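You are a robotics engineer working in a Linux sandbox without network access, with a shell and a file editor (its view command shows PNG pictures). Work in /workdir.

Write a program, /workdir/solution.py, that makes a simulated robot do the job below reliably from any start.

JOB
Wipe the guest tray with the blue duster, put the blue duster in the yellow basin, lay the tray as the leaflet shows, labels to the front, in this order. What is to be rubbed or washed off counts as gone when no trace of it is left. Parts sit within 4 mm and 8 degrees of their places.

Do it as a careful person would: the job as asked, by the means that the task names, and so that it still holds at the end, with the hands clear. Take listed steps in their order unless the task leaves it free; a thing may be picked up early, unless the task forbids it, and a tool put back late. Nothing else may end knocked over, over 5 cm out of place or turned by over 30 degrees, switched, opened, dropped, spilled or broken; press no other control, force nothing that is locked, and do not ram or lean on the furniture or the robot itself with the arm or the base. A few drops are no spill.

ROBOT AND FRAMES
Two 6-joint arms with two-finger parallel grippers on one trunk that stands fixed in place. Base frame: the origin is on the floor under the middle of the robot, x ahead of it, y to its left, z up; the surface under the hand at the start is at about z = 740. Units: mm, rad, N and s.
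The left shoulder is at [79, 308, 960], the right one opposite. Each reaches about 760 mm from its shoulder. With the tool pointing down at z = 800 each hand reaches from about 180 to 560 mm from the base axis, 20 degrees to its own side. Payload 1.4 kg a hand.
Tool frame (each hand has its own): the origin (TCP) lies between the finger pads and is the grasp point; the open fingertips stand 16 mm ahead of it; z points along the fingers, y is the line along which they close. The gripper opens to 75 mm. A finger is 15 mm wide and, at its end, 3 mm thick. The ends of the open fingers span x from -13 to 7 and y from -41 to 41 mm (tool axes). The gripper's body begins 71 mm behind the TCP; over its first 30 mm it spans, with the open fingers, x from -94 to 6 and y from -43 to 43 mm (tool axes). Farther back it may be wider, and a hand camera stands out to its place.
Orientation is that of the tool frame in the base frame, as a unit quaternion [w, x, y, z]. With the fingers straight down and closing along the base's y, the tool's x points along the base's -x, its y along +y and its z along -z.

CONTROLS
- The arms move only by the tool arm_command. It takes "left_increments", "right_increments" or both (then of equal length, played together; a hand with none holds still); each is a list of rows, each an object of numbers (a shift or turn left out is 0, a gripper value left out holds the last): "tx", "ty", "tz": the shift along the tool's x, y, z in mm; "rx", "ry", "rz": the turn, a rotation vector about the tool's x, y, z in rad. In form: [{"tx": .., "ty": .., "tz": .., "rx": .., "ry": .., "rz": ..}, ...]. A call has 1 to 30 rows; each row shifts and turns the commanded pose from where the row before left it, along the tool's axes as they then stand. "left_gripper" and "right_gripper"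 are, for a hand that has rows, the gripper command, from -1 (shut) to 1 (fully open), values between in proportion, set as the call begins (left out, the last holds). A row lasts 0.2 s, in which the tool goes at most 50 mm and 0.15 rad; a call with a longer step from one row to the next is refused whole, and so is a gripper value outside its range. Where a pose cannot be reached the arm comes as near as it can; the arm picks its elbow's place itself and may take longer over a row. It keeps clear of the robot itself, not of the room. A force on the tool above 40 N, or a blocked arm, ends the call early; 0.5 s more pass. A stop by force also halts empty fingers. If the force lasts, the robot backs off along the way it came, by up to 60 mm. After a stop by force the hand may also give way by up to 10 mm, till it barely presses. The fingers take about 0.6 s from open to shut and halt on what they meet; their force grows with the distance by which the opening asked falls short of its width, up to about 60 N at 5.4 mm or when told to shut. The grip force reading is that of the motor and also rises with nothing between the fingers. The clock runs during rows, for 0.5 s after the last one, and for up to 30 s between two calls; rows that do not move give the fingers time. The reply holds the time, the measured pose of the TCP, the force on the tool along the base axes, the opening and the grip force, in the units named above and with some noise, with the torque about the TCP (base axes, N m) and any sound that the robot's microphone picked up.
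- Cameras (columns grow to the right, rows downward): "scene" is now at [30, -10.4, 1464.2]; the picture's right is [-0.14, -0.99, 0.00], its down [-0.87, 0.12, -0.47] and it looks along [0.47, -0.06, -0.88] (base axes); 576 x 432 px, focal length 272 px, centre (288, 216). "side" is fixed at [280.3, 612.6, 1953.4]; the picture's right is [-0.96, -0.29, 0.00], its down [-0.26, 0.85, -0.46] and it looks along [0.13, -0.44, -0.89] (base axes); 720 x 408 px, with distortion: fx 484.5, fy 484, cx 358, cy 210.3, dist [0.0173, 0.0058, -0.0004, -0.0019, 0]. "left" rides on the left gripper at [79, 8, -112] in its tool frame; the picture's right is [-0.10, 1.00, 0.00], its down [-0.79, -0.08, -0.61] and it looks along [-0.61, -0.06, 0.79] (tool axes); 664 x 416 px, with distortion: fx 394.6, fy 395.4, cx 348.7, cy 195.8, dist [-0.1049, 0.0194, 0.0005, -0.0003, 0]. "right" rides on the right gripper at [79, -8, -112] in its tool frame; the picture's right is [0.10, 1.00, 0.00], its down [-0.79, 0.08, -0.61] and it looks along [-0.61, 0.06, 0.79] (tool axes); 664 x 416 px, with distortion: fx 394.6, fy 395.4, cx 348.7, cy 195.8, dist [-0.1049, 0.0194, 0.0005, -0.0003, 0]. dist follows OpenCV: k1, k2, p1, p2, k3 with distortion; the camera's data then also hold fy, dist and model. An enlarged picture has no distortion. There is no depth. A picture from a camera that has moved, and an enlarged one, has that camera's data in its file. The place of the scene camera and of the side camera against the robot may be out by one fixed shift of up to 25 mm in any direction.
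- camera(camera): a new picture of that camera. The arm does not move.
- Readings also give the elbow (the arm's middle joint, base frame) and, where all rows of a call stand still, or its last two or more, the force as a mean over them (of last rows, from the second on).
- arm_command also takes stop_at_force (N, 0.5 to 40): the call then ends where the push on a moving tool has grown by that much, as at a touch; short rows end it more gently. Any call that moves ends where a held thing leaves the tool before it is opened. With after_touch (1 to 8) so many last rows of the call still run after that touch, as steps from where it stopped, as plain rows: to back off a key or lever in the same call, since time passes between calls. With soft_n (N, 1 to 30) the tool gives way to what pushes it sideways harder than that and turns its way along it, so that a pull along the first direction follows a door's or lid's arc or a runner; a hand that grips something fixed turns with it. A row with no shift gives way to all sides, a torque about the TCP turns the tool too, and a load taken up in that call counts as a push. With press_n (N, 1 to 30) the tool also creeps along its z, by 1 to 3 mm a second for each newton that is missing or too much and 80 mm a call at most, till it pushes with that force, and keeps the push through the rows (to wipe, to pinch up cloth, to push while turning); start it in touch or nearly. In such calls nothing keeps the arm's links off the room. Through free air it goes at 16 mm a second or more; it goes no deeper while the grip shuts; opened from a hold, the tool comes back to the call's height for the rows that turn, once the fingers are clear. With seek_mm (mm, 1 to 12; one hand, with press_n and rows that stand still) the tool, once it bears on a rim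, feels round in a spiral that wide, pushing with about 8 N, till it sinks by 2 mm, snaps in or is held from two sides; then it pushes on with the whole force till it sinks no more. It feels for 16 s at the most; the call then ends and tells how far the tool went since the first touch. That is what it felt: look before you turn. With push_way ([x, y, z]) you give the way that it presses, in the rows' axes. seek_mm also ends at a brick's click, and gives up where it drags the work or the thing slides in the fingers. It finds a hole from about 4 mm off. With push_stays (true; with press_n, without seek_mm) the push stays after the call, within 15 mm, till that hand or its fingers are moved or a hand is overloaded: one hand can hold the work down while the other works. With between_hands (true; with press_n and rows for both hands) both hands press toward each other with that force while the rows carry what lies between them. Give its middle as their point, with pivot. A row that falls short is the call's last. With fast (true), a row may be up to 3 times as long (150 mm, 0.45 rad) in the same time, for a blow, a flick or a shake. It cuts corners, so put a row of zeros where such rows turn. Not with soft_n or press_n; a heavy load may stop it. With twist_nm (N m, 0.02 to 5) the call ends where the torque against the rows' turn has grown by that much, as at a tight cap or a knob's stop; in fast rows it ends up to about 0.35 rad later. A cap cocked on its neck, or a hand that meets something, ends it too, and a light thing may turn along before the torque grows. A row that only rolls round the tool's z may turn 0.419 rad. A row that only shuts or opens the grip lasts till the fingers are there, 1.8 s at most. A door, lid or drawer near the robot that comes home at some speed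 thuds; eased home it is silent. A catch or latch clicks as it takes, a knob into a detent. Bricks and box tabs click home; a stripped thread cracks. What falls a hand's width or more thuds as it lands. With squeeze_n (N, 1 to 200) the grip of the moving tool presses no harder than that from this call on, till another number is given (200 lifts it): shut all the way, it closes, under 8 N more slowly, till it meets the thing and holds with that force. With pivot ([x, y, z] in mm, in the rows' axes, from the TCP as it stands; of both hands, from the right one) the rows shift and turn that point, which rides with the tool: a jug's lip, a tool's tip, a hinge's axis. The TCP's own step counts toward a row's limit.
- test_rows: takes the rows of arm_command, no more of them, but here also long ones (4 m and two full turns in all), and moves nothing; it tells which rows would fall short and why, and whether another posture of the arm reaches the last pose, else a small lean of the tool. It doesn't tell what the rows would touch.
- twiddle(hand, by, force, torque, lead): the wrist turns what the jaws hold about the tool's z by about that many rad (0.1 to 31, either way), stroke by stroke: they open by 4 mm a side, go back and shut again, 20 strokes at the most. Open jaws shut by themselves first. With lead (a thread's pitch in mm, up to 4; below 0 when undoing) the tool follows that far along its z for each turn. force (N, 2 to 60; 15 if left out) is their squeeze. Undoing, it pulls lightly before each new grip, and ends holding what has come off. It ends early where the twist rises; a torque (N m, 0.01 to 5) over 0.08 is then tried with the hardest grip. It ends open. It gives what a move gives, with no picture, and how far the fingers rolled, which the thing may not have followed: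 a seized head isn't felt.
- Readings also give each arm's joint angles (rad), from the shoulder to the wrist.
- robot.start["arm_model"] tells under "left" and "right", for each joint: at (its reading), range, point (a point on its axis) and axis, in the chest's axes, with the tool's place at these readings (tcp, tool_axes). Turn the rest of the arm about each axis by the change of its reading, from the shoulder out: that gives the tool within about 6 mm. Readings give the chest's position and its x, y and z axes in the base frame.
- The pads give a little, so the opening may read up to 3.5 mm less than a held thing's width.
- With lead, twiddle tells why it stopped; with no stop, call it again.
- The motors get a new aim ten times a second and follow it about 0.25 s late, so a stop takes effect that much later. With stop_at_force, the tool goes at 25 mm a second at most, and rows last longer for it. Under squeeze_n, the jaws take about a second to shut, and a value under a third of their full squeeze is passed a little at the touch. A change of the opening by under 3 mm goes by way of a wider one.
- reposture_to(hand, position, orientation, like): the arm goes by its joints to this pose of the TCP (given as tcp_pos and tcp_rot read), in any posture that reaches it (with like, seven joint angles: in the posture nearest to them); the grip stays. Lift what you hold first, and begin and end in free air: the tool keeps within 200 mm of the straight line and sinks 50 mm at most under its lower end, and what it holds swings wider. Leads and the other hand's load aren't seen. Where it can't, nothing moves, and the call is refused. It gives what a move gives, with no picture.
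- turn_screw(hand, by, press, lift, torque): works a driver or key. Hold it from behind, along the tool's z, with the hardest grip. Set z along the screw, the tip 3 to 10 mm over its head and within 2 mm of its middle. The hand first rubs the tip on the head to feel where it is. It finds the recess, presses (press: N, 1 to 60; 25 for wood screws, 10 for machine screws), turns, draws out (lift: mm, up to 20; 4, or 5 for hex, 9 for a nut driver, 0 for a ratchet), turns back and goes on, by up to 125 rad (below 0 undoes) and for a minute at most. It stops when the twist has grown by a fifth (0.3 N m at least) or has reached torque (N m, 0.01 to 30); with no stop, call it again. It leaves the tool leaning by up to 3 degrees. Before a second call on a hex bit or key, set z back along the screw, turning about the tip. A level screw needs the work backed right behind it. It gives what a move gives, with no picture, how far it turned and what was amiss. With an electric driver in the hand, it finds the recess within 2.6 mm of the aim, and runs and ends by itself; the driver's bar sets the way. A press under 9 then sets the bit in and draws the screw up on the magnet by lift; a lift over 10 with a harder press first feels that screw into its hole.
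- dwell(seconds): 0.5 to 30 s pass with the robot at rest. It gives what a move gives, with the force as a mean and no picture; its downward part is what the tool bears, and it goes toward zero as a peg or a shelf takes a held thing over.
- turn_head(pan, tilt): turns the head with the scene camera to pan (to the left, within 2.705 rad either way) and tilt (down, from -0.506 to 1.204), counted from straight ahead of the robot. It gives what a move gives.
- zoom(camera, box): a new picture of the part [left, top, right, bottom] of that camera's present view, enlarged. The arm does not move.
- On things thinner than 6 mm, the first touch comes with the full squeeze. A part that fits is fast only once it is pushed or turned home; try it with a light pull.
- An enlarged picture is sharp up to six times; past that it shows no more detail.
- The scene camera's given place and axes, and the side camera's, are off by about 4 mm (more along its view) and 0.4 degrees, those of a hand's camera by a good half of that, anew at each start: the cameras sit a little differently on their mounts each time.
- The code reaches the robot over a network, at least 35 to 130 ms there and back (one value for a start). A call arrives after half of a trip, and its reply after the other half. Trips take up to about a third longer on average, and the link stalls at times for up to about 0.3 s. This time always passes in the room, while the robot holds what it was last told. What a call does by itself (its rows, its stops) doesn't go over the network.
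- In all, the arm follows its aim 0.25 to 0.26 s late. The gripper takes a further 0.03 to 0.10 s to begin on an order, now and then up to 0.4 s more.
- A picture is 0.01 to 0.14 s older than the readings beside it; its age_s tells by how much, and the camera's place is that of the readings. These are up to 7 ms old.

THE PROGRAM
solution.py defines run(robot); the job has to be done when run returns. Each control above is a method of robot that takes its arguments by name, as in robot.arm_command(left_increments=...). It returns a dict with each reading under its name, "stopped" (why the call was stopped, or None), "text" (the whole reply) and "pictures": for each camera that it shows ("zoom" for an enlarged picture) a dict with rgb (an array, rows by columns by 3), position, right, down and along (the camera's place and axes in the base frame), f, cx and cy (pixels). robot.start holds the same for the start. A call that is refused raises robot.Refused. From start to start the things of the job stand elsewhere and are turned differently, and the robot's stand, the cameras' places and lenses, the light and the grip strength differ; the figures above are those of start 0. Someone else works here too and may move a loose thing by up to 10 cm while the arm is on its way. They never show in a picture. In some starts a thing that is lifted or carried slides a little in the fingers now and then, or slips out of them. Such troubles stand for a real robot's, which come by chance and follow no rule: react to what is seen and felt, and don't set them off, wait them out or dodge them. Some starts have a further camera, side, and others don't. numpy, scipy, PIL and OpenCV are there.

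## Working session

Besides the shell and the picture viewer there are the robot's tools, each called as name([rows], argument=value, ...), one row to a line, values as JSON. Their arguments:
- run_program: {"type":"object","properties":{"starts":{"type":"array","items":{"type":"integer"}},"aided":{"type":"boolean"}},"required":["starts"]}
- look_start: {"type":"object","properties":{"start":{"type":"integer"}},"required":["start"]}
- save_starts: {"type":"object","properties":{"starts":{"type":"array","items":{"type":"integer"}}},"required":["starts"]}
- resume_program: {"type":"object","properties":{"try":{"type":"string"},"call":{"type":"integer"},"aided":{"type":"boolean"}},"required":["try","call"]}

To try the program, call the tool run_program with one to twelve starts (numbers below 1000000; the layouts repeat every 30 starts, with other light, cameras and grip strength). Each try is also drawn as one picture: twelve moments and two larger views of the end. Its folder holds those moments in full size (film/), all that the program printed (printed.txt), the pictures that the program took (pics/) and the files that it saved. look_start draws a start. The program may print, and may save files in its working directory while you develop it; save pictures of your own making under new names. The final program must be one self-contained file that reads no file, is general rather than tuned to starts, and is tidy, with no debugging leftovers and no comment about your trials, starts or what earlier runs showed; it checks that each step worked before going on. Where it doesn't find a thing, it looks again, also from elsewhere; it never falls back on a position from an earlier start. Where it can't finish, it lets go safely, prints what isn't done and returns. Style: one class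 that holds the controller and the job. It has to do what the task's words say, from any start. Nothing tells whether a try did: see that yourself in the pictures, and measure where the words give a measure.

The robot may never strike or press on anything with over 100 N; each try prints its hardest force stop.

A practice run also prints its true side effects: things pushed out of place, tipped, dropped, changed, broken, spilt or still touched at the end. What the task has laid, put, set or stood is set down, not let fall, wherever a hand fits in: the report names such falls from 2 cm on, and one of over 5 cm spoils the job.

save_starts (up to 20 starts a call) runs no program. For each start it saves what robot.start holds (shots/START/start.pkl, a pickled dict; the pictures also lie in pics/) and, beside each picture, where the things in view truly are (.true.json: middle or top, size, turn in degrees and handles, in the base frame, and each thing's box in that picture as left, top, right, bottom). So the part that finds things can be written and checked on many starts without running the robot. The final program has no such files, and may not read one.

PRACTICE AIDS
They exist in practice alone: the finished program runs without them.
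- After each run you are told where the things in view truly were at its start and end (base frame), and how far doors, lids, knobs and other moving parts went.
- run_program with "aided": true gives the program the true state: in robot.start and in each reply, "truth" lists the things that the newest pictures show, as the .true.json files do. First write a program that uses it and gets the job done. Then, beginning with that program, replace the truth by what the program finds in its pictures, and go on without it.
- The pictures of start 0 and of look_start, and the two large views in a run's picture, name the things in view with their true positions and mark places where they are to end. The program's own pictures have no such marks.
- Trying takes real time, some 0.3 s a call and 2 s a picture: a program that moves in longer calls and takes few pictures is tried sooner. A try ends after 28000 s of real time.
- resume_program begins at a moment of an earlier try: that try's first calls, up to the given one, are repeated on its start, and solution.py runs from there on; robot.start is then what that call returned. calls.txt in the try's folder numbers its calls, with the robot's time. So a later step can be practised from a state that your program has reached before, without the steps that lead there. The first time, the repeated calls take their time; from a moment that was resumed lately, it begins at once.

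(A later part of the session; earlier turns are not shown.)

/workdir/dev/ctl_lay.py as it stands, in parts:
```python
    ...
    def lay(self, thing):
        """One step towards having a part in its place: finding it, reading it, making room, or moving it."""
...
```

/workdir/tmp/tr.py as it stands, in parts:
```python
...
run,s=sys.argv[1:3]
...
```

View /workdir/tmp/a.png

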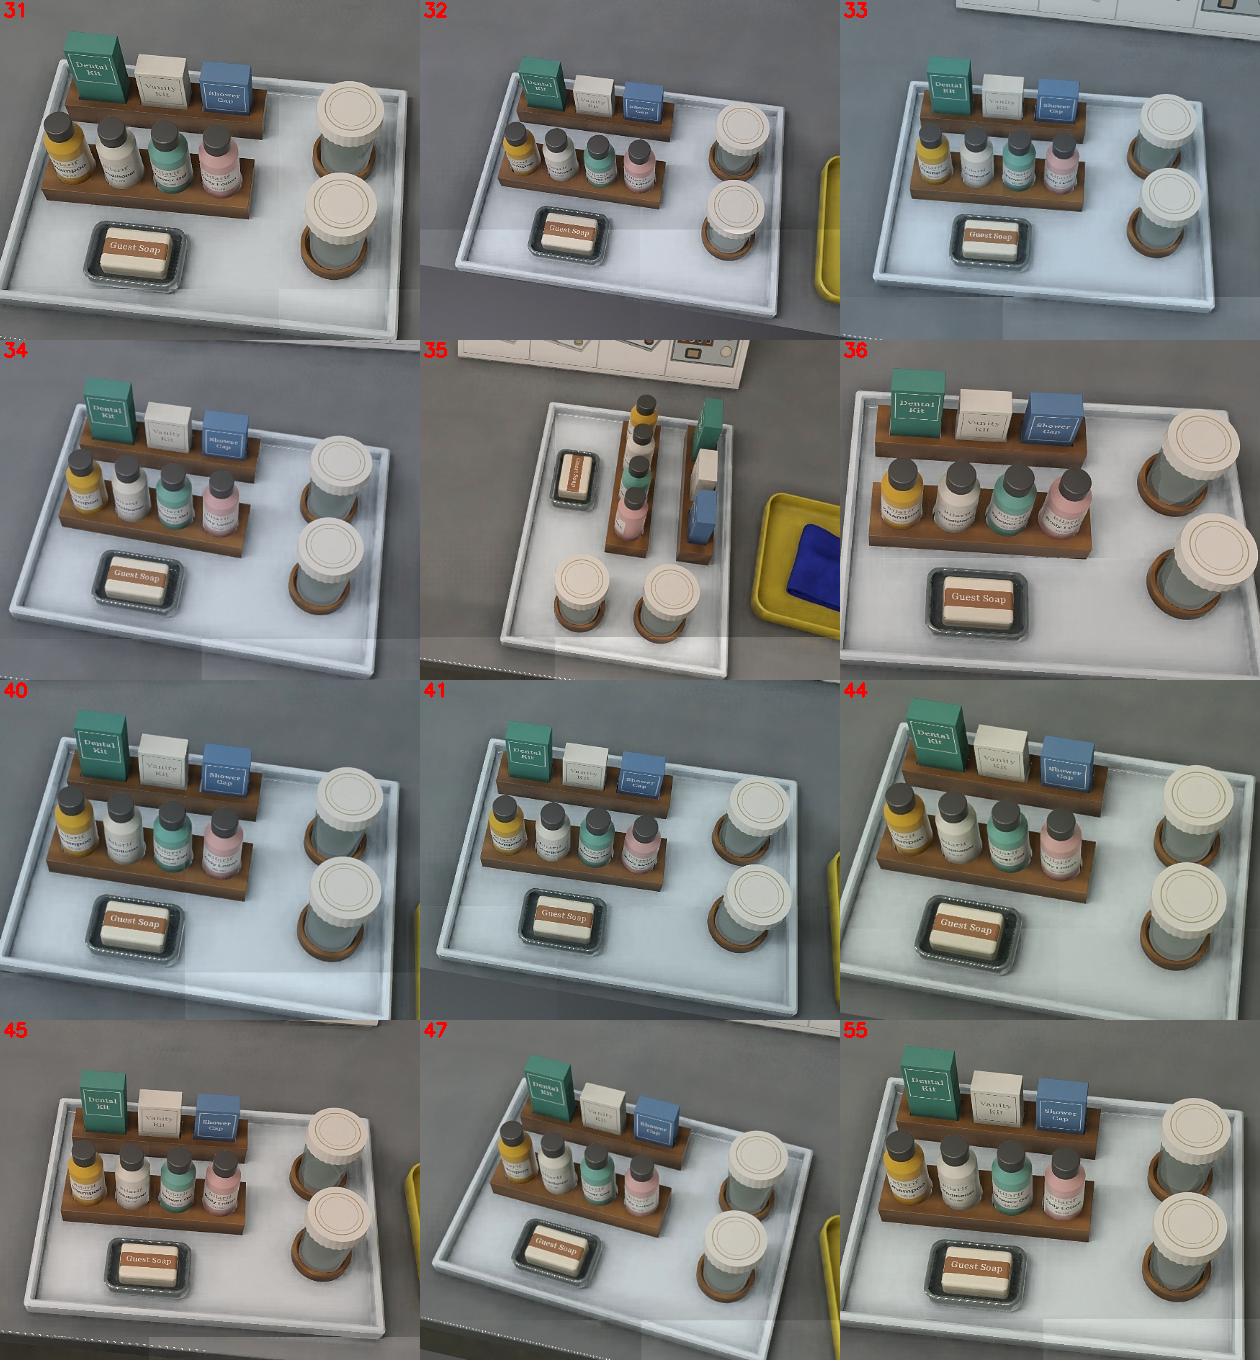

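```bash
cd /workdir && cat > tmp/trx.py <<'E'
# trx.py RUN starts : only those lay() steps that were not plain successes or plain stagings
import subprocess,sys,re
for s in sys.argv[2:]:
    out=subprocess.run(['python3','/workdir/tmp/tr.py',sys.argv[1],s],capture_output=True,text=True).stdout.split('\n'); print('==',s)
    for l in out:
        t=re.sub(r'^\d+ [A-Z ]+: ','',l); t=re.sub(r'^(V )+','',t)
        if re.fullmatch(r'T\[lay[^]]*\] P\[lay\] (E )?OK\[.*\] [\d.]+v\d+( S)* ?',t) or re.fullmatch(r'T\[aside[^]]*\] P\[aside\] NOT\[.*\] [\d.]+v\d+ ?',t): continue
        l=re.sub(r' op\d+/\d+','',l); l=re.sub(r'NOT\[[^]]*\d\d\d?[^]]*\] due \[[^]]*\d\d[^]]*\] [\d.]+','NOT ',l); l=re.sub(r'OK\[[^]]*\] due \[[^]]*\] [\d.]+','OK ',l)
        if l.strip(): print(l)
E
python3 tmp/trx.py 024 31 32 33 34 35 36 40 41 44 45 47 55
```

```text
== 31
S T[> )] P[aside] S T[> )] P[aside] S T[> )] P[aside] S 
344 SHOWER CAP: T[lay L c0.7 w22 tilt0] P[lay] E E E E OK v077 
491 SHOWER CAP: T[lay L c0.0 w22 tilt0] Txv090 OK v090 S 
679 SHOWER CAP: T[lay L c0.0 w22 tilt0] Txv122 OK v122 
809 SHAMPOO: T[lay L c0.0 w35 tilt0] Txv143 OK v143 
818 BODY LOTION: T[lay L c0.0 w35 tilt0] Txv144 OK v144 
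939 BACK GLASS: T[lay L c0.0 w53 tilt0] Txv164 OK v164 S 
949 BACK COVER: T[lay R c2.2 w59 tilt30] F(back coverv167) sxv167 Txv167 
960 BACK COVER: S T[lay R c2.4 w59 tilt0] P[lay] E OK v174 
999 FRONT COVER: T[lay R c0.6 w59 tilt0] P[lay] E E OK v181 S
== 32
S T[> )] P[aside] S 
106 CARTON RACK: NOT v022 
123 CARTON RACK: S T[aside L c13.7 w40 tilt47] P[aside] NOT v027 
277 FRONT COASTER: T[lay R c1.2 w60 tilt0] F(front coasterv053) sxv053 Txv053 
287 FRONT COASTER: S T[lay R c1.2 w60 tilt0] P[lay] OK v060 S 
327 VANITY KIT: T[lay L c0.1 w22 tilt5] P[lay] E E OK v069 
511 CONDITIONER: V T[lay L c0.0 w35 tilt0] P[lay] E NOT[ 0.8 -0.3 0 ] due [-1.3 -0.3] 0.3v100 
574 CONDITIONER: V OK v101 
== 33
S T[> )] P[aside] S 
107 CARTON RACK: NOT v022 
124 CARTON RACK: S F(carton rackv023) T[lay L c1.4 w40 tilt10] P[lay] <<ng left the tool; the commanded pose is now the measured one>> F(carton rackv025) 
147 CARTON RACK: S T[lay L c0.9 w40 tilt0] P[lay] OK v032 
213 SOAP DISH: NOT v038 
223 SOAP DISH: S F(soap dishv039) T[lay L c9.0 w58 tilt50] P[lay] OK v045 
321 VANITY KIT: T[lay L c0.1 w22 tilt5] P[lay] E E OK v065 
711 SOAP: T[lay L c5.6 w58 tilt35] P[lay] ixv123 P[lay] P[lay] P[aside] NOT v125 
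754 SOAP: T[lay L c2.2 w38 tilt0] Txv126 NOT v126 
854 FRONT GLASS: T[lay R c1.4 w53 tilt20] F(front glassv142) sxv142 Txv142 
862 FRONT GLASS: S T[lay R c0.4 w53 tilt15] P[lay] E OK v150 S 
== 34
S T[> )] P[aside] S T[> )] P[aside] S T[> )] P[aside] S 
214 SOAP DISH: T[lay L c3.3 w58 tilt25] P[lay] NOT[-3 -0 0.] due [0.1 2.9] 0.2v048 
247 SOAP DISH: T[lay L c2.7 w4 tilt0] Txv049 OK v049 
315 VANITY KIT: T[lay L c0.1 w22 tilt5] P[lay] E E OK v069 
480 DENTAL KIT: T[lay L c0.1 w22 tilt5] Txv089 OK v089 S 
627 DENTAL KIT: T[lay L c0.1 w22 tilt5] Txv113 OK v113 
689 SOAP: T[lay L c4.4 w58 tilt30] P[lay] ixv125 P[lay] P[lay] P[aside] NOT v127 
730 SOAP: T[lay L c2.1 w38 tilt5] Txv128 NOT v128 
922 SOAP: T[aside R c13.9 w58 tilt7] Txv160 OK v160 
== 35
S T[> )] P[aside] S 
222 CARTON RACK: T[lay R c2.2 w40 tilt5] Txv040 OK v040 
372 SOAP DISH: T[lay L c2.7 w4 tilt0] Txv065 OK v065 
469 SOAP DISH: T[lay L c2.7 w4 tilt0] Txv080 OK v080 
565 CONDITIONER: T[lay L c0.6 w35 tilt15] P[lay] E NOT[-1.1 -0.5 0 ] due [1.9 4.1] 0.9v100 
615 BOTTLE STAND: T[nudge R c3.7 w52 tilt15] OK v103 
638 SOAP DISH: T[lay L c2.7 w4 tilt0] Txv104 OK v104 
648 SHOWER CAP: T[lay R c0.0 w22 tilt5] Txv105 OK v105 
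730 SHOWER GEL: T[lay L c1.5 w35 tilt10] Txv117 OK v117 
844 SOAP DISH: T[lay R c3.5 w4 tilt15] Txv134 OK v134 S 
1043 BACK GLASS: T[lay L c0.0 w53 tilt0] Txv167 OK v167 
1051 SOAP DISH: T[nudge L c9.0 w58 tilt10] Txv168 OK v168 S 
1065 SOAP: T[aside L c13.2 w58 tilt14] Txv170 OK v170 S 
1115 SOAP: V NOT[ 1.5 -3.3 0 ] due [-1.2 0.2] 0.2v178 
== 36
S T[> )] P[aside] S 
213 CARTON RACK: T[lay R c3.8 w40 tilt0] Txv043 OK v043 
433 DENTAL KIT: T[lay L c1.9 w45 tilt10] P[lay] E E OK v086 S 
553 SHOWER GEL: V T[lay L c1.6 w35 tilt10] P[lay] E NOT[1.6 0.8 0 ] due [-0.1 -0.5] 2.5v107 
626 SHOWER GEL: V OK v108 
== 40
S T[> )] P[aside] S 
165 SOAP DISH: T[lay L c2.0 w58 tilt20] F(soap dishv033) sxv033 Txv033 
175 SOAP DISH: S T[lay L c2.3 w4 tilt5] P[lay] OK v040 
343 SHOWER CAP: T[lay L c0.9 w22 tilt10] P[lay] E E OK v071 
398 CARTON RACK: T[nudge L c2.3 w40 tilt0] OK v074 
419 FRONT COASTER: T[lay L c2.7 w6 tilt0] Txv075 OK v075 
425 DENTAL KIT: T[lay L c2.9 w22 tilt15] P[lay] E E OK v086 S 
693 FRONT COASTER: T[lay L c2.7 w6 tilt0] Txv119 OK v119 S 
740 FRONT COASTER: T[lay L c2.7 w6 tilt0] Txv127 OK v127 
856 BACK COVER: T[lay R c0.6 w59 tilt0] P[lay] E E OK v153 
901 FRONT COVER: T[lay R c2.1 w59 tilt30] P[lay] E E OK v160 S
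== 41
S T[> )] P[aside] S 
103 CARTON RACK: T[lay L c0.9 w40 tilt0] Txv023 NOT v023 
152 BOTTLE STAND: T[lay L c0.6 w52 tilt0] P[lay] <<ng left the tool; the commanded pose is now the measured one>> F(bottle standv031) 
166 BOTTLE STAND: S T[lay L c0.6 w52 tilt0] P[lay] OK v037 
271 FRONT COASTER: T[lay R c5.1 w60 tilt40] P[lay] NOT[ 6.7 -1.8 0 ] due [-1.8 -6.7] 0.7v057 
301 FRONT COASTER: T[lay L c2.7 w6 tilt0] P[lay] F(front coasterv061) 
330 FRONT COASTER: S LYINGv066 T[aside L c11.5 w60 tilt0] F(front coasterv067) sxv067 Txv067 
372 FRONT COASTER: S <<ng left the tool; the commanded pose is now the measured one>> T[lay L c1.2 w60 tilt0] P[lay] OK v074 S 
413 VANITY KIT: V T[lay L c0.7 w45 tilt10] P[lay] E E OK v084 
929 DENTAL KIT: T[lay L c0.0 w22 tilt0] Txv162 OK v162 
== 44
S T[> )] P[aside] S 
613 SOAP: T[lay L c2.3 w38 tilt10] F(soapv111) sxv111 Txv111 
625 SOAP: S T[lay L c2.1 w38 tilt0] P[lay] OK v117 
== 45
S T[> )] P[aside] S 
348 SOAP DISH: T[lay L c2.7 w4 tilt0] Txv065 OK v065 
550 SOAP DISH: T[lay L c2.9 w4 tilt5] Txv097 OK v097 
831 FRONT GLASS: T[aside R c5.8 w53 tilt50] P[aside] <<ng left the tool; the commanded pose is now the measured one>> P[aside] F(front glassv145) 
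851 FRONT GLASS: S T[aside R c5.4 w53 tilt45] P[aside] NOT v150 
927 BACK COVER: T[borrow R w24 tilt0> )] S F(back coverv162) P[aside] NOT v164 
1010 BACK GLASS: T[lay R c0.0 w53 tilt0] Txv172 OK v172 
== 47
S T[> )] P[aside] S T[> )] P[aside] S T[> )] P[aside] S 
247 BACK COASTER: T[lay R c3.0 w60 tilt25] F(back coasterv051) sxv051 Txv051 
259 BACK COASTER: S T[lay R c1.2 w60 tilt0] P[lay] OK v057 
292 FRONT COASTER: NOT v058 
302 FRONT COASTER: S F(front coasterv059) T[lay R c6.5 w60 tilt45] P[lay] P[lay] P[lay] P[aside] NOT v063 
448 SHOWER CAP: T[lay L c0.1 w22 tilt5] P[lay] E E OK v089 
797 BACK GLASS: T[lay L c1.3 w53 tilt25] P[lay] E NOT[ 0.8 -1.9 0 ] due [-3.2 -0.8] 0.1v147 
878 FRONT GLASS: T[lay R c1.0 w53 tilt25] P[lay] E NOT[-0.7 -2.5 0 ] due [-4.2 1.1] 0.7v159 
== 55
S T[> )] P[aside] S T[> )] P[aside] S T[> )] P[aside] S 
499 DENTAL KIT: T[lay L c0.2 w22 tilt10] Txv093 OK v093 
506 SOAP DISH: T[lay L c3.1 w4 tilt10] Txv094 OK v094 
536 SOAP DISH: T[lay L c3.1 w4 tilt10] Txv099 OK v099 
544 SHOWER GEL: T[lay L c0.0 w35 tilt5] P[lay] <<ng left the tool; the commanded pose is now the measured one>> F(shower gelv101) 
560 DENTAL KIT: T[lay L c0.2 w22 tilt10] Txv102 OK v102 
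570 SOAP DISH: T[lay L c3.1 w4 tilt10] Txv103 OK v103 
576 SHOWER GEL: S T[lay L c0.0 w35 tilt0] P[lay] E OK v112 
685 DENTAL KIT: T[lay L c0.2 w22 tilt10] Txv121 OK v121 
754 SOAP DISH: T[lay L c3.6 w4 tilt15] Txv132 OK v132 S 
905 SOAP DISH: T[nudge R c9.2 w58 tilt25] Txv158 OK v158 
913 DENTAL KIT: T[lay L c0.2 w22 tilt10] Txv159 OK v159 S 
958 FRONT COVER: T[borrow R w24 tilt5> )] S F(front coverv170) P[aside] NOT v172 
1070 FRONT COVER: T[lay R c0.6 w59 tilt0] P[lay] E P[lay] E OK v192 
1120 DENTAL KIT: T[lay L c0.2 w22 tilt10] Txv193 OK v193 
1132 SOAP DISH: T[nudge L c10.8 w58 tilt30] OK v196 
1155 SOAP: V OK v197 
1165 DENTAL KIT: T[lay L c0.2 w22 tilt10] Txv198 OK v198 S
```

```bash
cd /workdir && cut -c1-210 runs/024_start41/trace.txt | sed -n 271,392p | grep -vE "^   fit|settle -> 0"
```

```text
lay( front coaster )
take( front coaster <lay right cost 5.1 w60 op75/75 tilt40 to [ 285. -129.  744.]> )
  #214 475.0 arm right_i=15 tcp [ 599. -350.  889.] lag [-2. 15.  7. -5. -3. -6.] F [0.0, 0.1, 0.8] gap 75.0 
  look v052_right_front_coaster <sup 0.74 n116 [ 0.5  0.2 -0.5] [-0.  0.  0.]>  front coaster:0.99[0.4 0.5] 
  #216 477.9 arm right_g=1.0 right_i=11 tcp [ 712. -351.  794.] lag [  2.  16.  18. -17.  -6.   3.] F [-0.2, -0.2, 0.2] gap 75.0 
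  look v053_right_front_coaster <sup 0.76 n96 [ 1.4 -0.1 -0.4] [ 0.  1. -0.]>  front coaster:1.09[ 1.6 -0.2] 
  #218 479.2 arm right_i=3 tcp [ 712. -356.  774.] lag [-7. 16.  8. -8.  1. -3.] F [0.5, -0.7, 0.7] gap 75.0 
  #219 481.2 arm squeeze=20.0 right_g=-1.0 right_i=2 tcp [ 711. -357.  773.] lag [-6. 16.  4. -7. -0. -1.] F [-0.7, 0.6, 1.2] gap 59.0 
 take -> True
put( <lay right cost 3.2 w59 op59/75 tilt40 to [ 285. -129.  744.]> )
  #220 487.9 arm right_i=30 tcp [ 278. -136.  847.] lag [   1.  191.   85. -270.   -6.   -5.] F [-0.1, -0.7, 0.0] gap 59.0 
  #221 489.0 arm right_i=3 tcp [ 278. -136.  805.] lag [ 0.  8.  5. -8. -7. -5.] F [0.2, 0.4, 0.8] gap 59.0 
  look v054_right_front_coaster <sup 0.65 n955 [-0.6 -2.2 -1.1] [-3. -2. -1.]>  
 fit_grip -> [<sup 0.64 n81 [ 0.2  0.3 -0.6] [-11.   5.  -1.]> <sup 0.75 n81 [ 1.9  8.8 -5.3] [-23.  10.  -1.]>]
  #223 491.1 arm right_i=6 tcp [ 276. -148.  780.] lag [ -9.   9.  10. -22. -12.  -5.] F [0.0, 0.6, 1.0] gap 59.0 
  look v055_right_front_coaster <sup 0.68 n851 [ 0.4 -0.  -0.3] [-0. -1. -1.]>  
 fit_grip -> [<sup 0.67 n70 [-0.3  0.1  0.1] [ 2. -3.  2.]> <sup 0.66 n71 [ 0.2  1.1 -0.2] [ 6.  1. -1.]>]
  #225 492.3 arm right_i=2 tcp [ 278. -147.  781.] lag [ -3.  -1.  -0. -14.   1.   7.] F [-0.9, 0.5, 0.8] gap 59.0 
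  #226 493.3 arm right_i=2 tcp [ 279. -148.  782.] lag [ -7.  -1.   0.  -8. -11.  -4.] F [-0.8, 0.7, -1.9] gap 59.0 
 settle -> 2
  look v056_right_front_coaster <sup 0.66 n842 [ 0.1 -0.1  0.1] [-0. -2. -1.]>  
 fit_grip -> [<sup 0.67 n74 [-0.2  0.1 -0.1] [ 2. -3.  2.]> <sup 0.67 n75 [ 0.7  2.3 -0.7] [ 9.  2. -2.]>]
 line_up -> True
  #228 494.7 arm right_g=1.0 right_i=2 tcp [ 279. -148.  782.] lag [ -7.  -1.  -0.  -5. -11.  -6.] F [0.3, -0.3, 0.5] gap 75.0 
  #229 495.9 arm right_i=3 tcp [ 280. -147.  800.] lag [ -5. -10.  -4.  -0.  -1.   1.] F [-0.2, 0.8, -0.6] gap 75.0 
  look v057_right_front_coaster <sup 0.71 n1096 [-0.5 -0.2 -0.1] [-0.  0.  1.]>  front coaster:0.92[-1.3 -5.9] 
 put -> True
 NOT LAID front coaster [ 6.7 -1.8  0. ] due [-1.8 -6.7] 0.7
lay( front coaster )
take( front coaster <lay left cost 2.7 w6 op30/26 tilt0 to [ 285. -129.  744.]> )
  #231 503.5 arm right_i=30 tcp [  80. -502. 1008.] lag [-889.  401. -206. -207.    8.    7.] F [0.3, 0.6, -0.7] gap 75.0 
  #232 505.7 arm right_i=8 tcp [-155. -515.  947.] lag [ -3.  16. -16. -10.   6.  -2.] F [1.5, 1.8, -0.7] gap 75.0 
  #233 506.4 rep hand=left like=[-2.354386939993678, 0.3012959799652522, 0.0, 1.5982415454618655, 1.2372978295129125, 1.5642141942236596, 0.006942997521578773] tcp [-155.  517.  948.] lag [  1.   9.  -4. -14.  
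  #234 513.0 arm left_in=30 tcp [383.  60. 947.] lag [-680.  229. -200.  -76.  -88. -322.] F [-2.0, 1.0, -0.5] gap 69.6 
  #235 515.4 arm left_in=9 tcp [ 185. -155.  909.] lag [ -2.  12.  -4. -11.  -9.  -1.] F [0.5, 0.5, 0.1] gap 69.6 
  look v058_left_front_coaster <sup 0.76 n958 [ 1.6 -0.5 -0.3] [-2. -2.  3.]>  
  #237 518.1 arm left_gr=-0.2 left_in=9 tcp [ 280. -128.  783.] lag [-1. 14.  3. -7. 10. -0.] F [-0.6, 2.1, 0.3] gap 33.7 
  look v059_left_front_coaster <sup 0.74 n525 [-3.4 -1.6  0.1] [-0.  1. -7.]>  front coaster:1.10[-0.3 -1.6] back glass:0.45[0. 0.] 
  #239 519.5 arm left_in=2 tcp [ 281. -128.  769.] lag [ -2.  12.   5. -12.   7.   7.] F [-0.1, -1.6, -0.3] gap 29.7 
  #240 520.5 arm left_in=2 tcp [ 281. -130.  770.] lag [  1.  -1.   2. -12.  12.   2.] F [0.5, 0.2, -0.5] gap 29.7 
 settle -> 1
  #241 523.5 arm squeeze=20.0 left_gr=-1.0 left_in=2 tcp [ 282. -132.  770.] lag [-0. -1. -0. -1.  5.  2.] F [-0.4, -1.0, 0.1] gap 5.5 
 take -> True
put( <lay left cost 0.2 w6 op6/26 tilt1 to [ 285. -129.  744.]> )
  #242 526.7 arm left_in=13 tcp [ 277. -122.  802.] lag [ -4.  10.  10. -11.  -9.  -6.] F [-0.2, -0.2, 0.8] gap 3.5 
  look v060_left_front_coaster <sup 0.78 n576 [-0.9 -1.3 -1.1] [-1.  2. -3.]>  
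 fit_grip -> [<sup 0.41 n57 [-1.5  1.6 -0.6] [  5.   2. -12.]> <sup 0.72 n59 [-0.2  0.1 -7.6] [ 15. 130.  -4.]>]
  #244 528.3 arm left_in=4 tcp [ 279. -121.  776.] lag [  3.  23.   4. -22.   7.  -7.] F [0.7, 0.1, 3.1] gap 3.5 
  look v061_left_front_coaster <sup 0.76 n478 [2.2 1.2 0.8] [-1. -1.  3.]>  
 fit_grip -> [<sup 0.60 n62 [-1.  -1.1 -0.3] [ 2.  6. -6.]> <sup 0.75 n64 [-0.6 -1.8 -3.3] [-7. 74.  3.]>]
  #246 529.8 arm left_in=3 tcp [ 276. -122.  775.] lag [ -2.  -1.   3. -25. -16.   8.] F [-1.9, 1.7, 1.9] gap 3.2 
  #247 531.0 arm left_in=3 tcp [ 279. -123.  775.] lag [ -1.  -0.  -0. -10. -21. -12.] F [0.1, 1.7, 1.2] gap 3.2 
  #248 531.9 arm left_in=2 tcp [ 279. -123.  775.] lag [  1.   1.  -2.  -6. -17.   9.] F [0.8, -1.6, 0.0] gap 3.2 
 settle -> 3
   FORGET front coaster [ 281. -129.  748.]
 line_up -> False
 put -> False
lay( front coaster )
survey( )
  #249 538.5 arm left_in=30 tcp [  30.  500. 1011.] lag [ 641.  427. -213. -202.   10.    3.] F [0.3, 2.2, -0.1] gap 3.2 
  #250 540.2 arm left_in=6 tcp [-155.  516.  946.] lag [  4.  13. -16. -11.   4.   4.] F [1.2, -1.7, 0.0] gap 3.2 
  overview v062_scene
   find front coaster:-
   find front coaster:-
  #263 543.7 rep hand=left like=[-2.354317511089445, 0.3027805454026457, 0.0, 1.605108793038516, 1.2346039083630098, 1.5671738616371458, -0.002045780559036831] tcp [-154.  516.  947.] lag [  6.  13. -15. -13.  
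  #264 550.3 arm left_in=30 tcp [ 354.  496. 1019.] lag [-510.  234. -259.   -7. -125.  647.] F [0.5, 0.2, 0.2] gap 3.2 
  #265 553.1 arm left_in=11 tcp [ 500.  337. 1015.] lag [ -3.  13. -12.   2. -11.  13.] F [-0.5, -0.2, 0.0] gap 3.2 
  look v063_left_ <sup 0.53 n366 [-1.   0.1 -0.5] [-0.  4.  1.]>  shower cap:0.04[0. 0.] DISTURBED
   find front coaster:-
   find front coaster:-
  #267 561.0 arm left_in=30 tcp [   8.  493. 1013.] lag [ 522.  427. -208. -208.    8.   -9.] F [0.5, 0.4, -0.4] gap 3.2 
  #268 562.5 arm left_in=5 tcp [-154.  516.  950.] lag [  2.  12.  -8. -13.   5.   0.] F [0.9, -1.8, 0.0] gap 3.2 
  #269 563.3 rep hand=right like=[-2.359652136707682, 0.3058003578811849, 0.0, 1.5963154027877657, 1.233835607989475, 1.5758117041226638, 0.007050038191097438] tcp [-158. -516.  947.] lag [ -2.   7.  -4. -10.  
  #270 569.9 arm right_i=30 tcp [ 429. -451.  974.] lag [ 925.  541. -520.  -94.  119. -883.] F [-1.7, 0.0, -0.4] gap 75.0 
  #271 573.8 arm right_i=17 tcp [536. -18. 888.] lag [  5.  15. -10.   7.   9.  -9.] F [-0.5, -0.7, 0.2] gap 75.0 
  look v064_right_ <sup 0.78 n555 [2.  1.3 0.6] [-2. -2. -1.]>  DISTURBED
   find front coaster:-
   find front coaster:-
  #273 580.7 arm right_i=30 tcp [ 434. -349.  974.] lag [-482. -321.  301.   25. -207. 1213.] F [0.5, 0.4, -0.4] gap 75.0 
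  #274 584.5 arm right_i=16 tcp [ 376. -448. 1025.] lag [ -3. -16.  10.  -3. -12.   9.] F [1.1, -0.8, 0.3] gap 75.0 
  look v065_right_ <sup 0.74 n254 [ 0.1 -0.1  1.1] [-2.  1.  1.]>  DISTURBED
   find front coaster:-
   find front coaster:-
  #276 589.9 arm right_i=23 tcp [-156. -517.  948.] lag [ -5.  12. -11.  -5.   4.  -5.] F [1.3, 1.1, -0.8] gap 75.0 
  #277 590.7 rep hand=left like=[-2.3581545061104965, 0.30240634842824626, 0.0, 1.59290140881988, 1.244723187041673, 1.564084549575691, 0.006976674759264006] tcp [-155.  516.  950.] lag [  0.  10.  -5. -12.   5
  #278 596.9 arm left_in=28 tcp [ 382.  503. 1010.] lag [ -5.   6.  -5. -12.  13. -12.] F [-1.3, -1.2, -0.9] gap 3.2 
  look v066_left_ <sup 0.70 n91 [-0.3  0.2 -1.2] [-0.  3.  1.]>  DISTURBED
   find front coaster:-
   find front coaster:[380. 531. 770.]LYING
fetch( front coaster )
 fetch -> False
take( front coaster <set aside left cost 11.5 w60 op75/75 tilt0 to [265. -82. 774.]> )
  #280 603.3 arm left_in=10 tcp [388. 508. 903.] lag [ -3.  16. -13. -12.  -7.  12.] F [-1.3, -0.4, 0.0] gap 3.2 
  look v067_left_front_coaster <sup 0.05 n76 [-0.9 -0.1 -0.5] [-1.  2.  0.]> UNPLACED front coaster:0.08[0. 0.] DISTURBED
   FORGET front coaster [380. 531. 770.]
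 sight -> False
 take -> False
lay( front coaster )
survey( )
  #282 605.0 arm left_in=18 tcp [292. 534. 952.] lag [1500.  -12.   41.   -3.   35.  660.] F [-0.5, -0.7, 0.2] gap 0.3 stopped in row 5 (left hand): the held thing left the tool; the commanded pose is now the m
  #283 605.7 rep hand=left like=[-0.8598498606403202, 0.3236685648680844, 0.0, 1.5475071823617053, 1.2341277528268786, 1.591926867029799, 0.6530009091197462] tcp [292. 534. 952.] lag [-2. -3. -2. -4. -1. -1.] F
  #284 609.3 arm left_in=15 tcp [-155.  517.  948.] lag [  0.   9.  -8. -12.   3.  -3.] F [1.5, -1.3, -1.3] gap 0.3 
  overview v068_scene
   find front coaster:[424. 538. 740.]
take( front coaster <lay left cost 1.2 w60 op75/75 tilt0 to [ 285. -129.  744.]> )
  #297 611.9 rep hand=left like=[-2.3543925874541993, 0.3057256105809531, 0.0, 1.595980156689716, 1.2425801961648915, 1.5642134042252611, -0.009057156407304388] tcp [-155.  517.  947.] lag [ -0.   7.  -8. -10. 
  #298 617.5 arm left_in=25 tcp [444. 512. 883.] lag [ -3.  16. -13.  -8. -10. -10.] F [-2.0, -1.5, 0.2] gap 0.3 
  look v069_left_front_coaster <sup 0.75 n105 [-0.4 -0.6  1.3] [ 0.  0. -0.]>  front coaster:1.05[-0.2  0.9] 
  #300 619.4 arm left_gr=1.0 left_in=6 tcp [425. 533. 780.] lag [  4.  16.   9. -13.  -4.   6.] F [0.0, -0.1, 0.6] gap 75.0 
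  look v070_left_front_coaster <sup 0.85 n103 [0.3 0.1 0.9] [ 1. -1.  0.]>  front coaster:1.22[-0.2 -0. ] 
  #302 620.7 arm left_in=3 tcp [426. 531. 760.] lag [ 0. 16.  4. -9.  9.  5.] F [0.0, -0.1, 1.5] gap 75.0 
  #303 622.7 arm squeeze=20.0 left_gr=-1.0 left_in=2 tcp [425. 530. 758.] lag [ 2. 13. -2. -1.  8.  5.] F [-0.7, -0.4, 1.1] gap 58.9 
 take -> True
put( <lay left cost 0.9 w59 op59/75 tilt0 to [ 285. -129.  744.]> )
  #304 629.4 arm left_in=30 tcp [463. 135. 887.] lag [-797.  205.    2. -201.   10. 1222.] F [-2.3, 1.6, -0.1] gap 58.9 
  #305 634.6 arm left_in=23 tcp [ 277. -148.  802.] lag [-1. 20. -1. -6.  1. -5.] F [0.1, -1.4, 0.4] gap 58.9 
  look v071_left_front_coaster <sup 0.75 n205 [ 0.8 -0.1  0.6] [-3. -0.  5.]>  
```

```bash
cd /workdir && cut -c1-190 runs/024_start34/trace.txt | sed -n 689,736p | grep -vE "^   fit|settle -> 0"; echo ======; cut -c1-190 runs/024_start47/trace.txt | sed -n 306,345p | grep -vE "^   fit|settle -> 0"; cat dev/ctl_wipe.py
```

```text
lay( soap )
take( soap <lay left cost 4.4 w58 op75/64 tilt30 to [334. 117. 748.]> )
  #492 846.6 rep hand=left like=[-2.353131476972948, 0.30538005499558246, 0.0, 1.5851913573765304, 1.2460701838458863, 1.5780721072138555, 0.006980804462480476] tcp [-158.  518.  950.] lag [
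  #493 852.6 arm left_in=27 tcp [563. 324. 898.] lag [ -3.  18.  -7. -14.   6.  -2.] F [-2.0, 0.4, 0.2] gap 54.2 
  look v123_left_soap <sup 0.91 n84 [-0.3  0.1  0.1] [0. 0. 0.]>  soap:1.30[-1.2  0.2] 
   label soap [180.   0.]
  #495 855.4 arm left_gr=1.0 left_in=9 tcp [651. 343. 785.] lag [ 2. 21. -3. -1.  5.  2.] F [-2.9, -0.1, 0.6] gap 74.8 
  look v124_left_soap <sup 0.86 n81 [-0.   0.2 -1. ] [-0.  0.  0.]>  soap:1.23[0.6 0.3] 
   label soap [180.   0.]
  #497 856.8 arm left_in=3 tcp [649. 342. 758.] lag [-7. 10.  4. -8. -7. -8.] F [-1.4, -0.3, 0.3] gap 74.8 
  #498 857.7 arm left_in=2 tcp [651. 340. 762.] lag [ -1. -19.   1.  -1.  11.  -1.] F [3.1, 0.3, -0.1] gap 74.8 
 settle -> 1
  #499 860.2 arm squeeze=20.0 left_gr=-1.0 left_in=2 tcp [652. 338. 763.] lag [ -1. -20.   5.  -5.   2.  -1.] F [-1.9, -0.6, 0.1] gap 57.5 
 take -> True
put( <lay left cost 3.3 w58 op58/64 tilt30 to [334. 117. 748.]> )
  #500 866.0 arm left_in=26 tcp [312. 121. 801.] lag [ -3.  17.   5. -18.  -7.  -3.] F [-0.1, -0.1, 0.5] gap 57.5 
  look v125_left_soap <sup 0.66 n844 [-0.6 -0.5 -0.2] [ 2.  0. -0.]>  bottle stand:1.03[ 1.7 -0.1] soap dish:1.04[ 0.8 -0.2] 
 fit_grip -> [<sup 0.83 n55 [-0.4  0.1  1. ] [ 6. -5. -6.]> <sup 0.95 n65 [-4.8 -0.4  2.5] [ 22. 394.  -3.]>]
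 inspect -> False
 put -> False
put( <lay left cost 6.7 w58 op58/64 tilt30 to [335. 117. 748.]> )
  #502 872.9 arm left_in=17 tcp [318. 122. 865.] lag [ -10.  343.  113. -458.  -13.  -15.] F [-0.2, -0.1, -0.5] gap 57.5 
 put -> False
put( <lay left cost 6.7 w58 op58/64 tilt52 to [335. 117. 748.]> )
  #503 877.2 arm left_in=3 tcp [317. 123. 881.] lag [ -0. -16. -25.  23.   0.  -2.] F [0.3, 0.4, -0.6] gap 57.5 
  #504 878.0 rep hand=left like=[0.8169142136568639, -0.1837159292525221, 0.0, 2.598781855887196, -0.008937555733933764, 2.120912582044635, 0.5830159442269636] tcp [317. 124. 881.] lag [ -2.
  #505 879.6 arm left_in=9 tcp [317. 122. 864.] lag [  -9.  340.  113. -457.  -12.   -9.] F [0.0, 0.1, 0.7] gap 57.5 
 put -> False
put( <set aside left cost 7.0 w58 op58/75 tilt52 to [295. 465. 740.]> )
  #506 884.3 arm left_in=3 tcp [315. 124. 882.] lag [  3.  -8. -29.  23.   7.   2.] F [0.5, 0.2, -1.0] gap 57.5 
  #507 885.1 rep hand=left like=[0.8219481789051675, -0.19325787405105455, 0.0, 2.603402521409966, -0.005011929663802593, 2.1290142322440397, 0.5949989623214217] tcp [315. 125. 881.] lag [  
  #508 890.9 arm left_in=26 tcp [289. 465. 771.] lag [ -2.  11.   3.  -1. -12.  -7.] F [0.3, 0.1, 0.5] gap 57.5 
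  look v126_left_soap <sup 0.00 n0 [0. 0. 0.] [0. 0. 0.]> UNPLACED 
 fit_grip -> [<sup 0.91 n46 [0.2 0.4 0.1] [-14.  -3.   0.]> <sup 0.92 n59 [-0.1  2.  -0.1] [-7. -2.  2.]>]
  #510 892.2 arm left_in=3 tcp [290. 463. 757.] lag [ -4.  22.   4. -17.   7. -11.] F [-0.4, -0.3, 4.5] gap 57.5 
  #511 893.4 arm left_gr=1.0 left_in=2 tcp [290. 463. 755.] lag [ -5.  14.   3.  -5.   8. -11.] F [-0.1, -0.1, 0.9] gap 74.6 
  #512 894.6 arm left_in=3 tcp [292. 464. 787.] lag [ -3.  -8. -14.  19.  -1.  -3.] F [-0.6, 0.8, -0.7] gap 74.6 
  look v127_left_soap <sup 0.68 n79 [-0.3 -0.   1.9] [ 2.  1. -1.]>  soap:0.97[-1.1 -1.9] 
   label soap [180.   0.]
 put -> True
 NOT LAID soap [-346.4  -55.7   -8. ] due [-41.7 349.8] 106.4
lay( soap )
take( soap <lay left cost 2.1 w38 op62/58 tilt5 to [335. 117. 748.]> )
  #514 900.6 arm left_in=24 tcp [268. 455. 888.] lag [  7.  11. -13.   8.  10.   6.] F [-1.1, -0.5, 0.3] gap 74.6 
  look v128_left_soap <sup 0.73 n406 [-0.4 -0.5  0.2] [-2.  0.  1.]>  soap:1.31[-1.8  8.6] 
   label soap [180.   0.]
 take -> False
 NOT LAID soap [-354.9  -57.8   -8. ] due [-43.5 358.4] 107.0
======
   FORGET front coaster [ 801. -346.  740.]
   find front coaster:[ 736. -339.  740.]
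take( front coaster <lay right cost 6.5 w60 op75/75 tilt45 to [341.  -3. 744.]> )
  #276 569.2 rep hand=right like=[-2.343416617806509, 0.30583809904026577, 0.0, 1.596195665041473, 1.2426897030308415, 1.5796822102748822, 0.002084198301865382] tcp [-154. -518.  948.] lag [
  #277 575.5 arm right_i=28 tcp [ 574. -294.  900.] lag [  3.   8.   5. -24.   5.   4.] F [-2.6, -0.4, -0.1] gap 0.8 
  look v060_right_front_coaster <sup 0.67 n246 [-0.6  1.  -0.1] [3. 0. 1.]>  front coaster:0.91[-1.4  0.4] 
  #279 578.7 arm right_g=1.0 right_i=12 tcp [ 719. -342.  791.] lag [-3. 25. -6. -2. -4. -8.] F [-1.9, 0.4, 0.6] gap 74.4 
  look v061_right_front_coaster <sup 0.81 n149 [ 0.3 -0.7 -0.2] [ 3.  0. -1.]>  front coaster:1.10[ 0.3 -0.1] 
  #281 580.3 arm right_i=3 tcp [ 719. -344.  771.] lag [ -1.  21.  -9. -14.   3.  -1.] F [0.1, 0.7, -0.2] gap 74.4 
  #282 581.3 arm right_i=2 tcp [ 719. -342.  767.] lag [-2. -0.  5. -9. -9. -2.] F [0.5, 1.0, 0.0] gap 74.4 
 settle -> 1
  #283 583.5 arm squeeze=20.0 right_g=-1.0 right_i=2 tcp [ 718. -341.  766.] lag [-2.  1. -2. -9. -4. -1.] F [-1.8, 0.2, 0.4] gap 58.5 
 take -> True
put( <lay right cost 4.1 w58 op58/75 tilt45 to [341.  -3. 744.]> )
  #284 589.9 arm right_i=26 tcp [321.   5. 807.] lag [  5.  34.   9. -30.   8.  10.] F [0.2, 0.3, -0.1] gap 58.5 
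 put -> False
put( <lay right cost 4.1 w58 op58/75 tilt45 to [341.  -3. 744.]> )
  #285 591.9 arm right_i=6 tcp [321.   1. 882.] lag [ -5. -29. -17.   7.  -1. -11.] F [-0.2, 0.2, -0.6] gap 58.5 
  #286 592.7 rep hand=right like=[1.0804284577498562, 0.4219555553565471, 0.0, 1.7905982733852583, 0.7557197894046938, 2.3680151973448527, 1.3580524120821607] tcp [322.  -0. 881.] lag [ -4. 
  #287 595.3 arm right_i=8 tcp [321.   5. 837.] lag [   7.   94.   48. -135.    4.    4.] F [-0.2, -0.6, -0.3] gap 58.5 
 put -> False
put( <lay right cost 4.1 w58 op58/75 tilt45 to [341.  -3. 744.]> )
  #288 596.9 arm right_i=4 tcp [319.   2. 885.] lag [ -1. -20. -20.   9.  -0.  -6.] F [-0.3, 0.1, -2.0] gap 58.5 
  #289 597.7 rep hand=right like=[1.090496416796871, 0.41351447601757413, 0.0, 1.7912980442384094, 0.7610096620297914, 2.375234790430013, 1.3629875281097268] tcp [319.   3. 884.] lag [ -2. -
  #290 600.1 arm right_i=6 tcp [321.   5. 827.] lag [   9.   77.   37. -105.   -1.    8.] F [-0.8, -0.4, 0.4] gap 58.5 
 put -> False
put( <set aside right cost 5.5 w58 op58/75 tilt44 to [ 490. -315.  740.]> )
  #291 604.0 arm right_i=5 tcp [321.   2. 883.] lag [ -4. -29. -19.  16.  -0.  -1.] F [0.3, 0.4, -0.8] gap 58.5 
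  #292 604.9 rep hand=right like=[1.0794868775289663, 0.41999791604520426, 0.0, 1.7867355185462994, 0.7571247175701264, 2.358125263045593, 1.3529707244114884] tcp [321.   2. 883.] lag [ -3. 
  #293 612.0 arm right_i=30 tcp [ 478. -331.  883.] lag [  -5.  202.  166. -357.   -7.   -8.] F [-0.1, 1.1, -0.6] gap 58.5 
  #294 613.4 arm right_i=4 tcp [ 478. -331.  774.] lag [-5. 15.  8. -8. -7. -6.] F [-0.8, -0.1, 0.7] gap 58.5 
  look v062_right_front_coaster <sup 0.62 n617 [-0.7 -1.7 -0.1] [-2. -2. -0.]>  
 fit_grip -> [<sup 0.83 n75 [ 0.3 -0.1  0.6] [-15.  -1.   2.]> <sup 0.83 n75 [ 0.1 -1.3  0.8] [-20.  -1.   2.]>]
  #296 615.0 arm right_i=3 tcp [ 477. -332.  755.] lag [ -6.  17.   7. -11. -12.  -6.] F [0.5, 0.4, 1.5] gap 58.5 
  #297 616.2 arm right_g=1.0 right_i=2 tcp [ 477. -332.  755.] lag [ -4.  16.   7. -12.  -5.  -6.] F [0.6, 0.0, 1.0] gap 74.4 
  #298 617.5 arm right_i=3 tcp [ 476. -332.  783.] lag [ -1. -18. -11.   8.   0.   0.] F [0.5, 0.5, -0.6] gap 74.4 
  look v063_right_front_coaster <sup 0.66 n817 [-0.1 -0.4  0.6] [ 2.  2. -1.]>  front coaster:0.94[-0.4  1. ] 
 put -> True
 NOT LAID front coaster [299.9 170.3  -4. ] due [ 149.2 -311. ] 4.1

    # ------------------------------------------------------------ wiping

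    def move_duster(self, arm, targets):
        """Lays the duster, which the arm holds, down at one of these poses."""
        move = best_place(arm, DUSTER, self.in_hand(arm), targets, self.obstacles(), False)
        if move:
            move.release = 55.0
            self.put(move)

    def fetch_duster(self, arm):
        """Gets the duster into this hand, by way of the tray if only the other arm reaches it."""
        other = self.arms[arm is self.arms[0]]
        for _ in range(8):
            if self.disturbed or self.missing([self.duster]):
                self.survey()
            if arm.held:
                return True
            if other.held:
                spots = apply(self.tray.T, level_grid(((-90, 91), (-45, 46)), 15, TRAY.floor).reshape(-1, 3))
                spot = spots[np.maximum(radius_from(arm, spots), radius_from(other, spots)).argmin()]
                self.move_duster(other, flat(*spot, heading(self.tray.T) + np.arange(24) * np.pi / 12))
                self.disturbed = True
                continue
            for hand in (arm, other) if self.duster.T is not None else ():
                picks = pick_options(hand, self.duster, self.obstacles(self.duster))
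                if picks.costs.min(initial=np.inf) < (3 if hand is arm else np.inf):
                    spins = np.abs(readings_for(hand, picks.tools)[:, 5])
                    self.take(self.duster, move_with(hand, picks, np.argmin(picks.costs + 0.2 * spins)))
                    break
        return False

    def rub(self, arm, patch, R):
        """Rubs over a patch of the tray with the duster, and tells whether that went through."""
        def tools(corners, press):
            return pose(R, apply(self.tray.T, np.c_[corners, np.full(len(corners), RUB_LEVEL - press)]))

        corners = strokes(patch)
        if not self.travel(arm, readings_for(arm, tools(corners, -28)[0])):
            self.still_holds(arm)
            return False
        view = self.look(arm)
        if view.clarity.get("tray", 1.0) < 0.4 or np.linalg.norm(view.agreement.step[:3]) > 6:
            self.rise(arm)
            before = self.tray.T
            self.survey()
            if np.linalg.norm(between(before, self.tray.T)[:3]) > 3:
                return False
            self.travel(arm, readings_for(arm, tools(corners, -28)[0]))
        poses = np.vstack([tools(corners[:1], -28), tools(corners, RUB_PRESS)])
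        legs = [reachable_part(arm, tool_line(a, b, 10.0, 0.1)) for a, b in zip(poses, poses[1:])]
        finished = self.follow(arm, legs, 120.0, free=False)
        return self.still_holds(arm) and finished

    def rub_all(self, patches):
        """Shares the patches out between the arms; the one nearer to the basin begins."""
        for patch in patches:
            corners = np.array([[x, y, RUB_LEVEL] for x in np.linspace(patch.low[0], patch.high[0], 4)
                                for y in np.linspace(patch.low[1], patch.high[1], 4)])
            patch.plans = [plan_rub(arm, apply(self.tray.T, corners), self.obstacles(self.duster)) for arm in self.arms]
        first = int(nearest(self.arms, self.basin.T[:3, 3]) is self.arms[1])
        for patch in patches:
            patch.hand = first if patch.plans[first].cost < patch.plans[1 - first].cost + 0.7 else 1 - first
        for patch in sorted(patches, key=lambda patch: patch.hand != first):
            arm, plan = self.arms[patch.hand], patch.plans[patch.hand]
            for _ in range(3 if np.isfinite(plan.cost) else 0):
                if self.fetch_duster(arm) and self.rub(arm, patch, plan.R):
                    break

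    def duster_in_basin(self):
        if self.duster.T is None or self.basin.T is None or any(arm.held is self.duster for arm in self.arms):
            return False
        return (np.abs(apply(inv(self.basin.T), self.duster.T[:3, 3])[:2]) < 25).all()

    def stow_duster(self):
        """Puts the duster in the basin, and tells whether the head sees it there."""
        for _ in range(5):
            arm = self.basin.T is not None and nearest(self.arms, self.basin.T[:3, 3])
            if arm and self.fetch_duster(arm) and self.basin.T is not None:
                self.move_duster(arm, self.basin.T @ flat(0, 0, BASIN.floor, np.arange(4) * np.pi / 2))
            self.survey()
            if self.duster_in_basin():
                return True
        return False

    def marks(self):
        view = self.overview(apply(self.tray.T, TRAY.skin[:, :3]))
        return find_marks(view, self.tray, self.obstacles())

    def wipe(self):
        """Wipes the whole floor of the tray, then whatever still shows, and puts the duster away."""
        marks = self.marks()
        patches = [patch_around(np.array([x, y]), np.array([48.0, 46.0]), 1)
                   for x, y in ((90, -40), (90, 40), (0, 40), (0, -40), (-90, -40), (-90, 40))]
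        patches += patches_for(marks[marks[:, 2] > 0.25])
        for _ in range(5):
            self.rub_all(patches)
            if not self.stow_duster():
                return False
            patches = patches_for(self.marks())
            if not patches:
                return True
        return False
```

```bash
cd /workdir && grep -hE "^  #(284|285|287) " runs/024_start47/trace.txt | cut -c100-400; grep -hE "^  #(502) " runs/024_start34/trace.txt | cut -c100-400; echo; cat runs/024_start*/trace.txt | grep -E "^  #" | sed -E 's/.*gap [0-9.]+ *//' | sed -E 's/[0-9.]+/N/g' | sort | uniq -c | sort -rn | head; cat dev/arm.py | sed -n 1,180p | grep -n -A32 "def arm_spheres"; grep -n -B2 -A12 "^HAND_SPHERES" dev/arm.py
```

```text
0.1] gap 58.5 
0.6] gap 58.5 
-0.6, -0.3] gap 58.5 
 -0.1, -0.5] gap 57.5 

   4910 
      3 stopped in row N (left hand): the held thing left the tool; the commanded pose is now the measured one stopped in row N (left hand): the held thing left the tool; the commanded pose is now the measured one
      1 stopped in row N (right hand): the held thing left the tool; the commanded pose is now the measured one stopped in row N (right hand): the held thing left the tool; the commanded pose is now the measured one
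      1 stopped in row N (left hand): the held thing left the tool; the commanded pose is now the measured one heard: thud stopped in row N (left hand): the held thing left the tool; the commanded pose is now the measured one
153:def arm_spheres(side, q, tool, opening):
154-    """Middles and radii of spheres that fill the hand, the wrist and the forearm."""
155-    points = chain(side, q)[0]
156-    shares = np.array([[0.0], [0.25], [0.5], [0.75]])
157-    fore = points[..., 3:4, :] + shares * (points[..., 2:3, :] - points[..., 3:4, :])
158-    return (np.concatenate([apply(tool, hand_points(opening)), points[..., 4:5, :], fore], -2),
159-            np.r_[HAND_SPHERES[:, 3], [45] * 5])
160-
161-
162-def hand_shape(opening):
163-    """The hand as something that hides things from a camera."""
164-    def section(z, side):
165-        back, thickness = finger_section(z)
166-        return [[x, side * (opening / 2 + y), z] for x in (7, back) for y in (0, thickness)]
167-
168-    fingers = [convex(section(low, side) + section(high, side))
169-               for side in (-1, 1) for low, high in ((16, -15), (-15, -40), (-40, -70))]
170-    return Record(halo=3.0, screens=fingers + [box((-97, 8), (-45, 45), (-100, -68)),
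171-                                               box((-84, -4), (-40, 40), (-215, -100))])
172-
173-
174-def arm_shape(side, q):
175-    """The links of an arm and its camera as something that hides things from the head."""
176-    points, _, T = chain(side, q)
177-    cube = box((-1, 1), (-1, 1), (-1, 1)).points
178-    links = [(points[1], points[2], 42), (points[2], points[3], 45), (points[3], points[4], 42),
179-             (apply(T, [0, 0, -113]), apply(T, [80, 0, -113]), 22)]
180-    return Record(halo=12.0, screens=[convex(np.r_[a + r * cube, b + r * cube]) for a, b, r in links])
142-
143-
144:HAND_SPHERES = hand_spheres()
145-
146-
147-def hand_points(opening):
148-    """Middles of the hand's spheres in the tool frame, for one or many openings."""
149-    sideways = np.asarray(opening, float)[..., None] / 2 * HAND_SPHERES[:, 4]
150-    return HAND_SPHERES[:, :3] + sideways[..., None] * [0, 1, 0]
151-
152-
153-def arm_spheres(side, q, tool, opening):
154-    """Middles and radii of spheres that fill the hand, the wrist and the forearm."""
155-    points = chain(side, q)[0]
156-    shares = np.array([[0.0], [0.25], [0.5], [0.75]])
```

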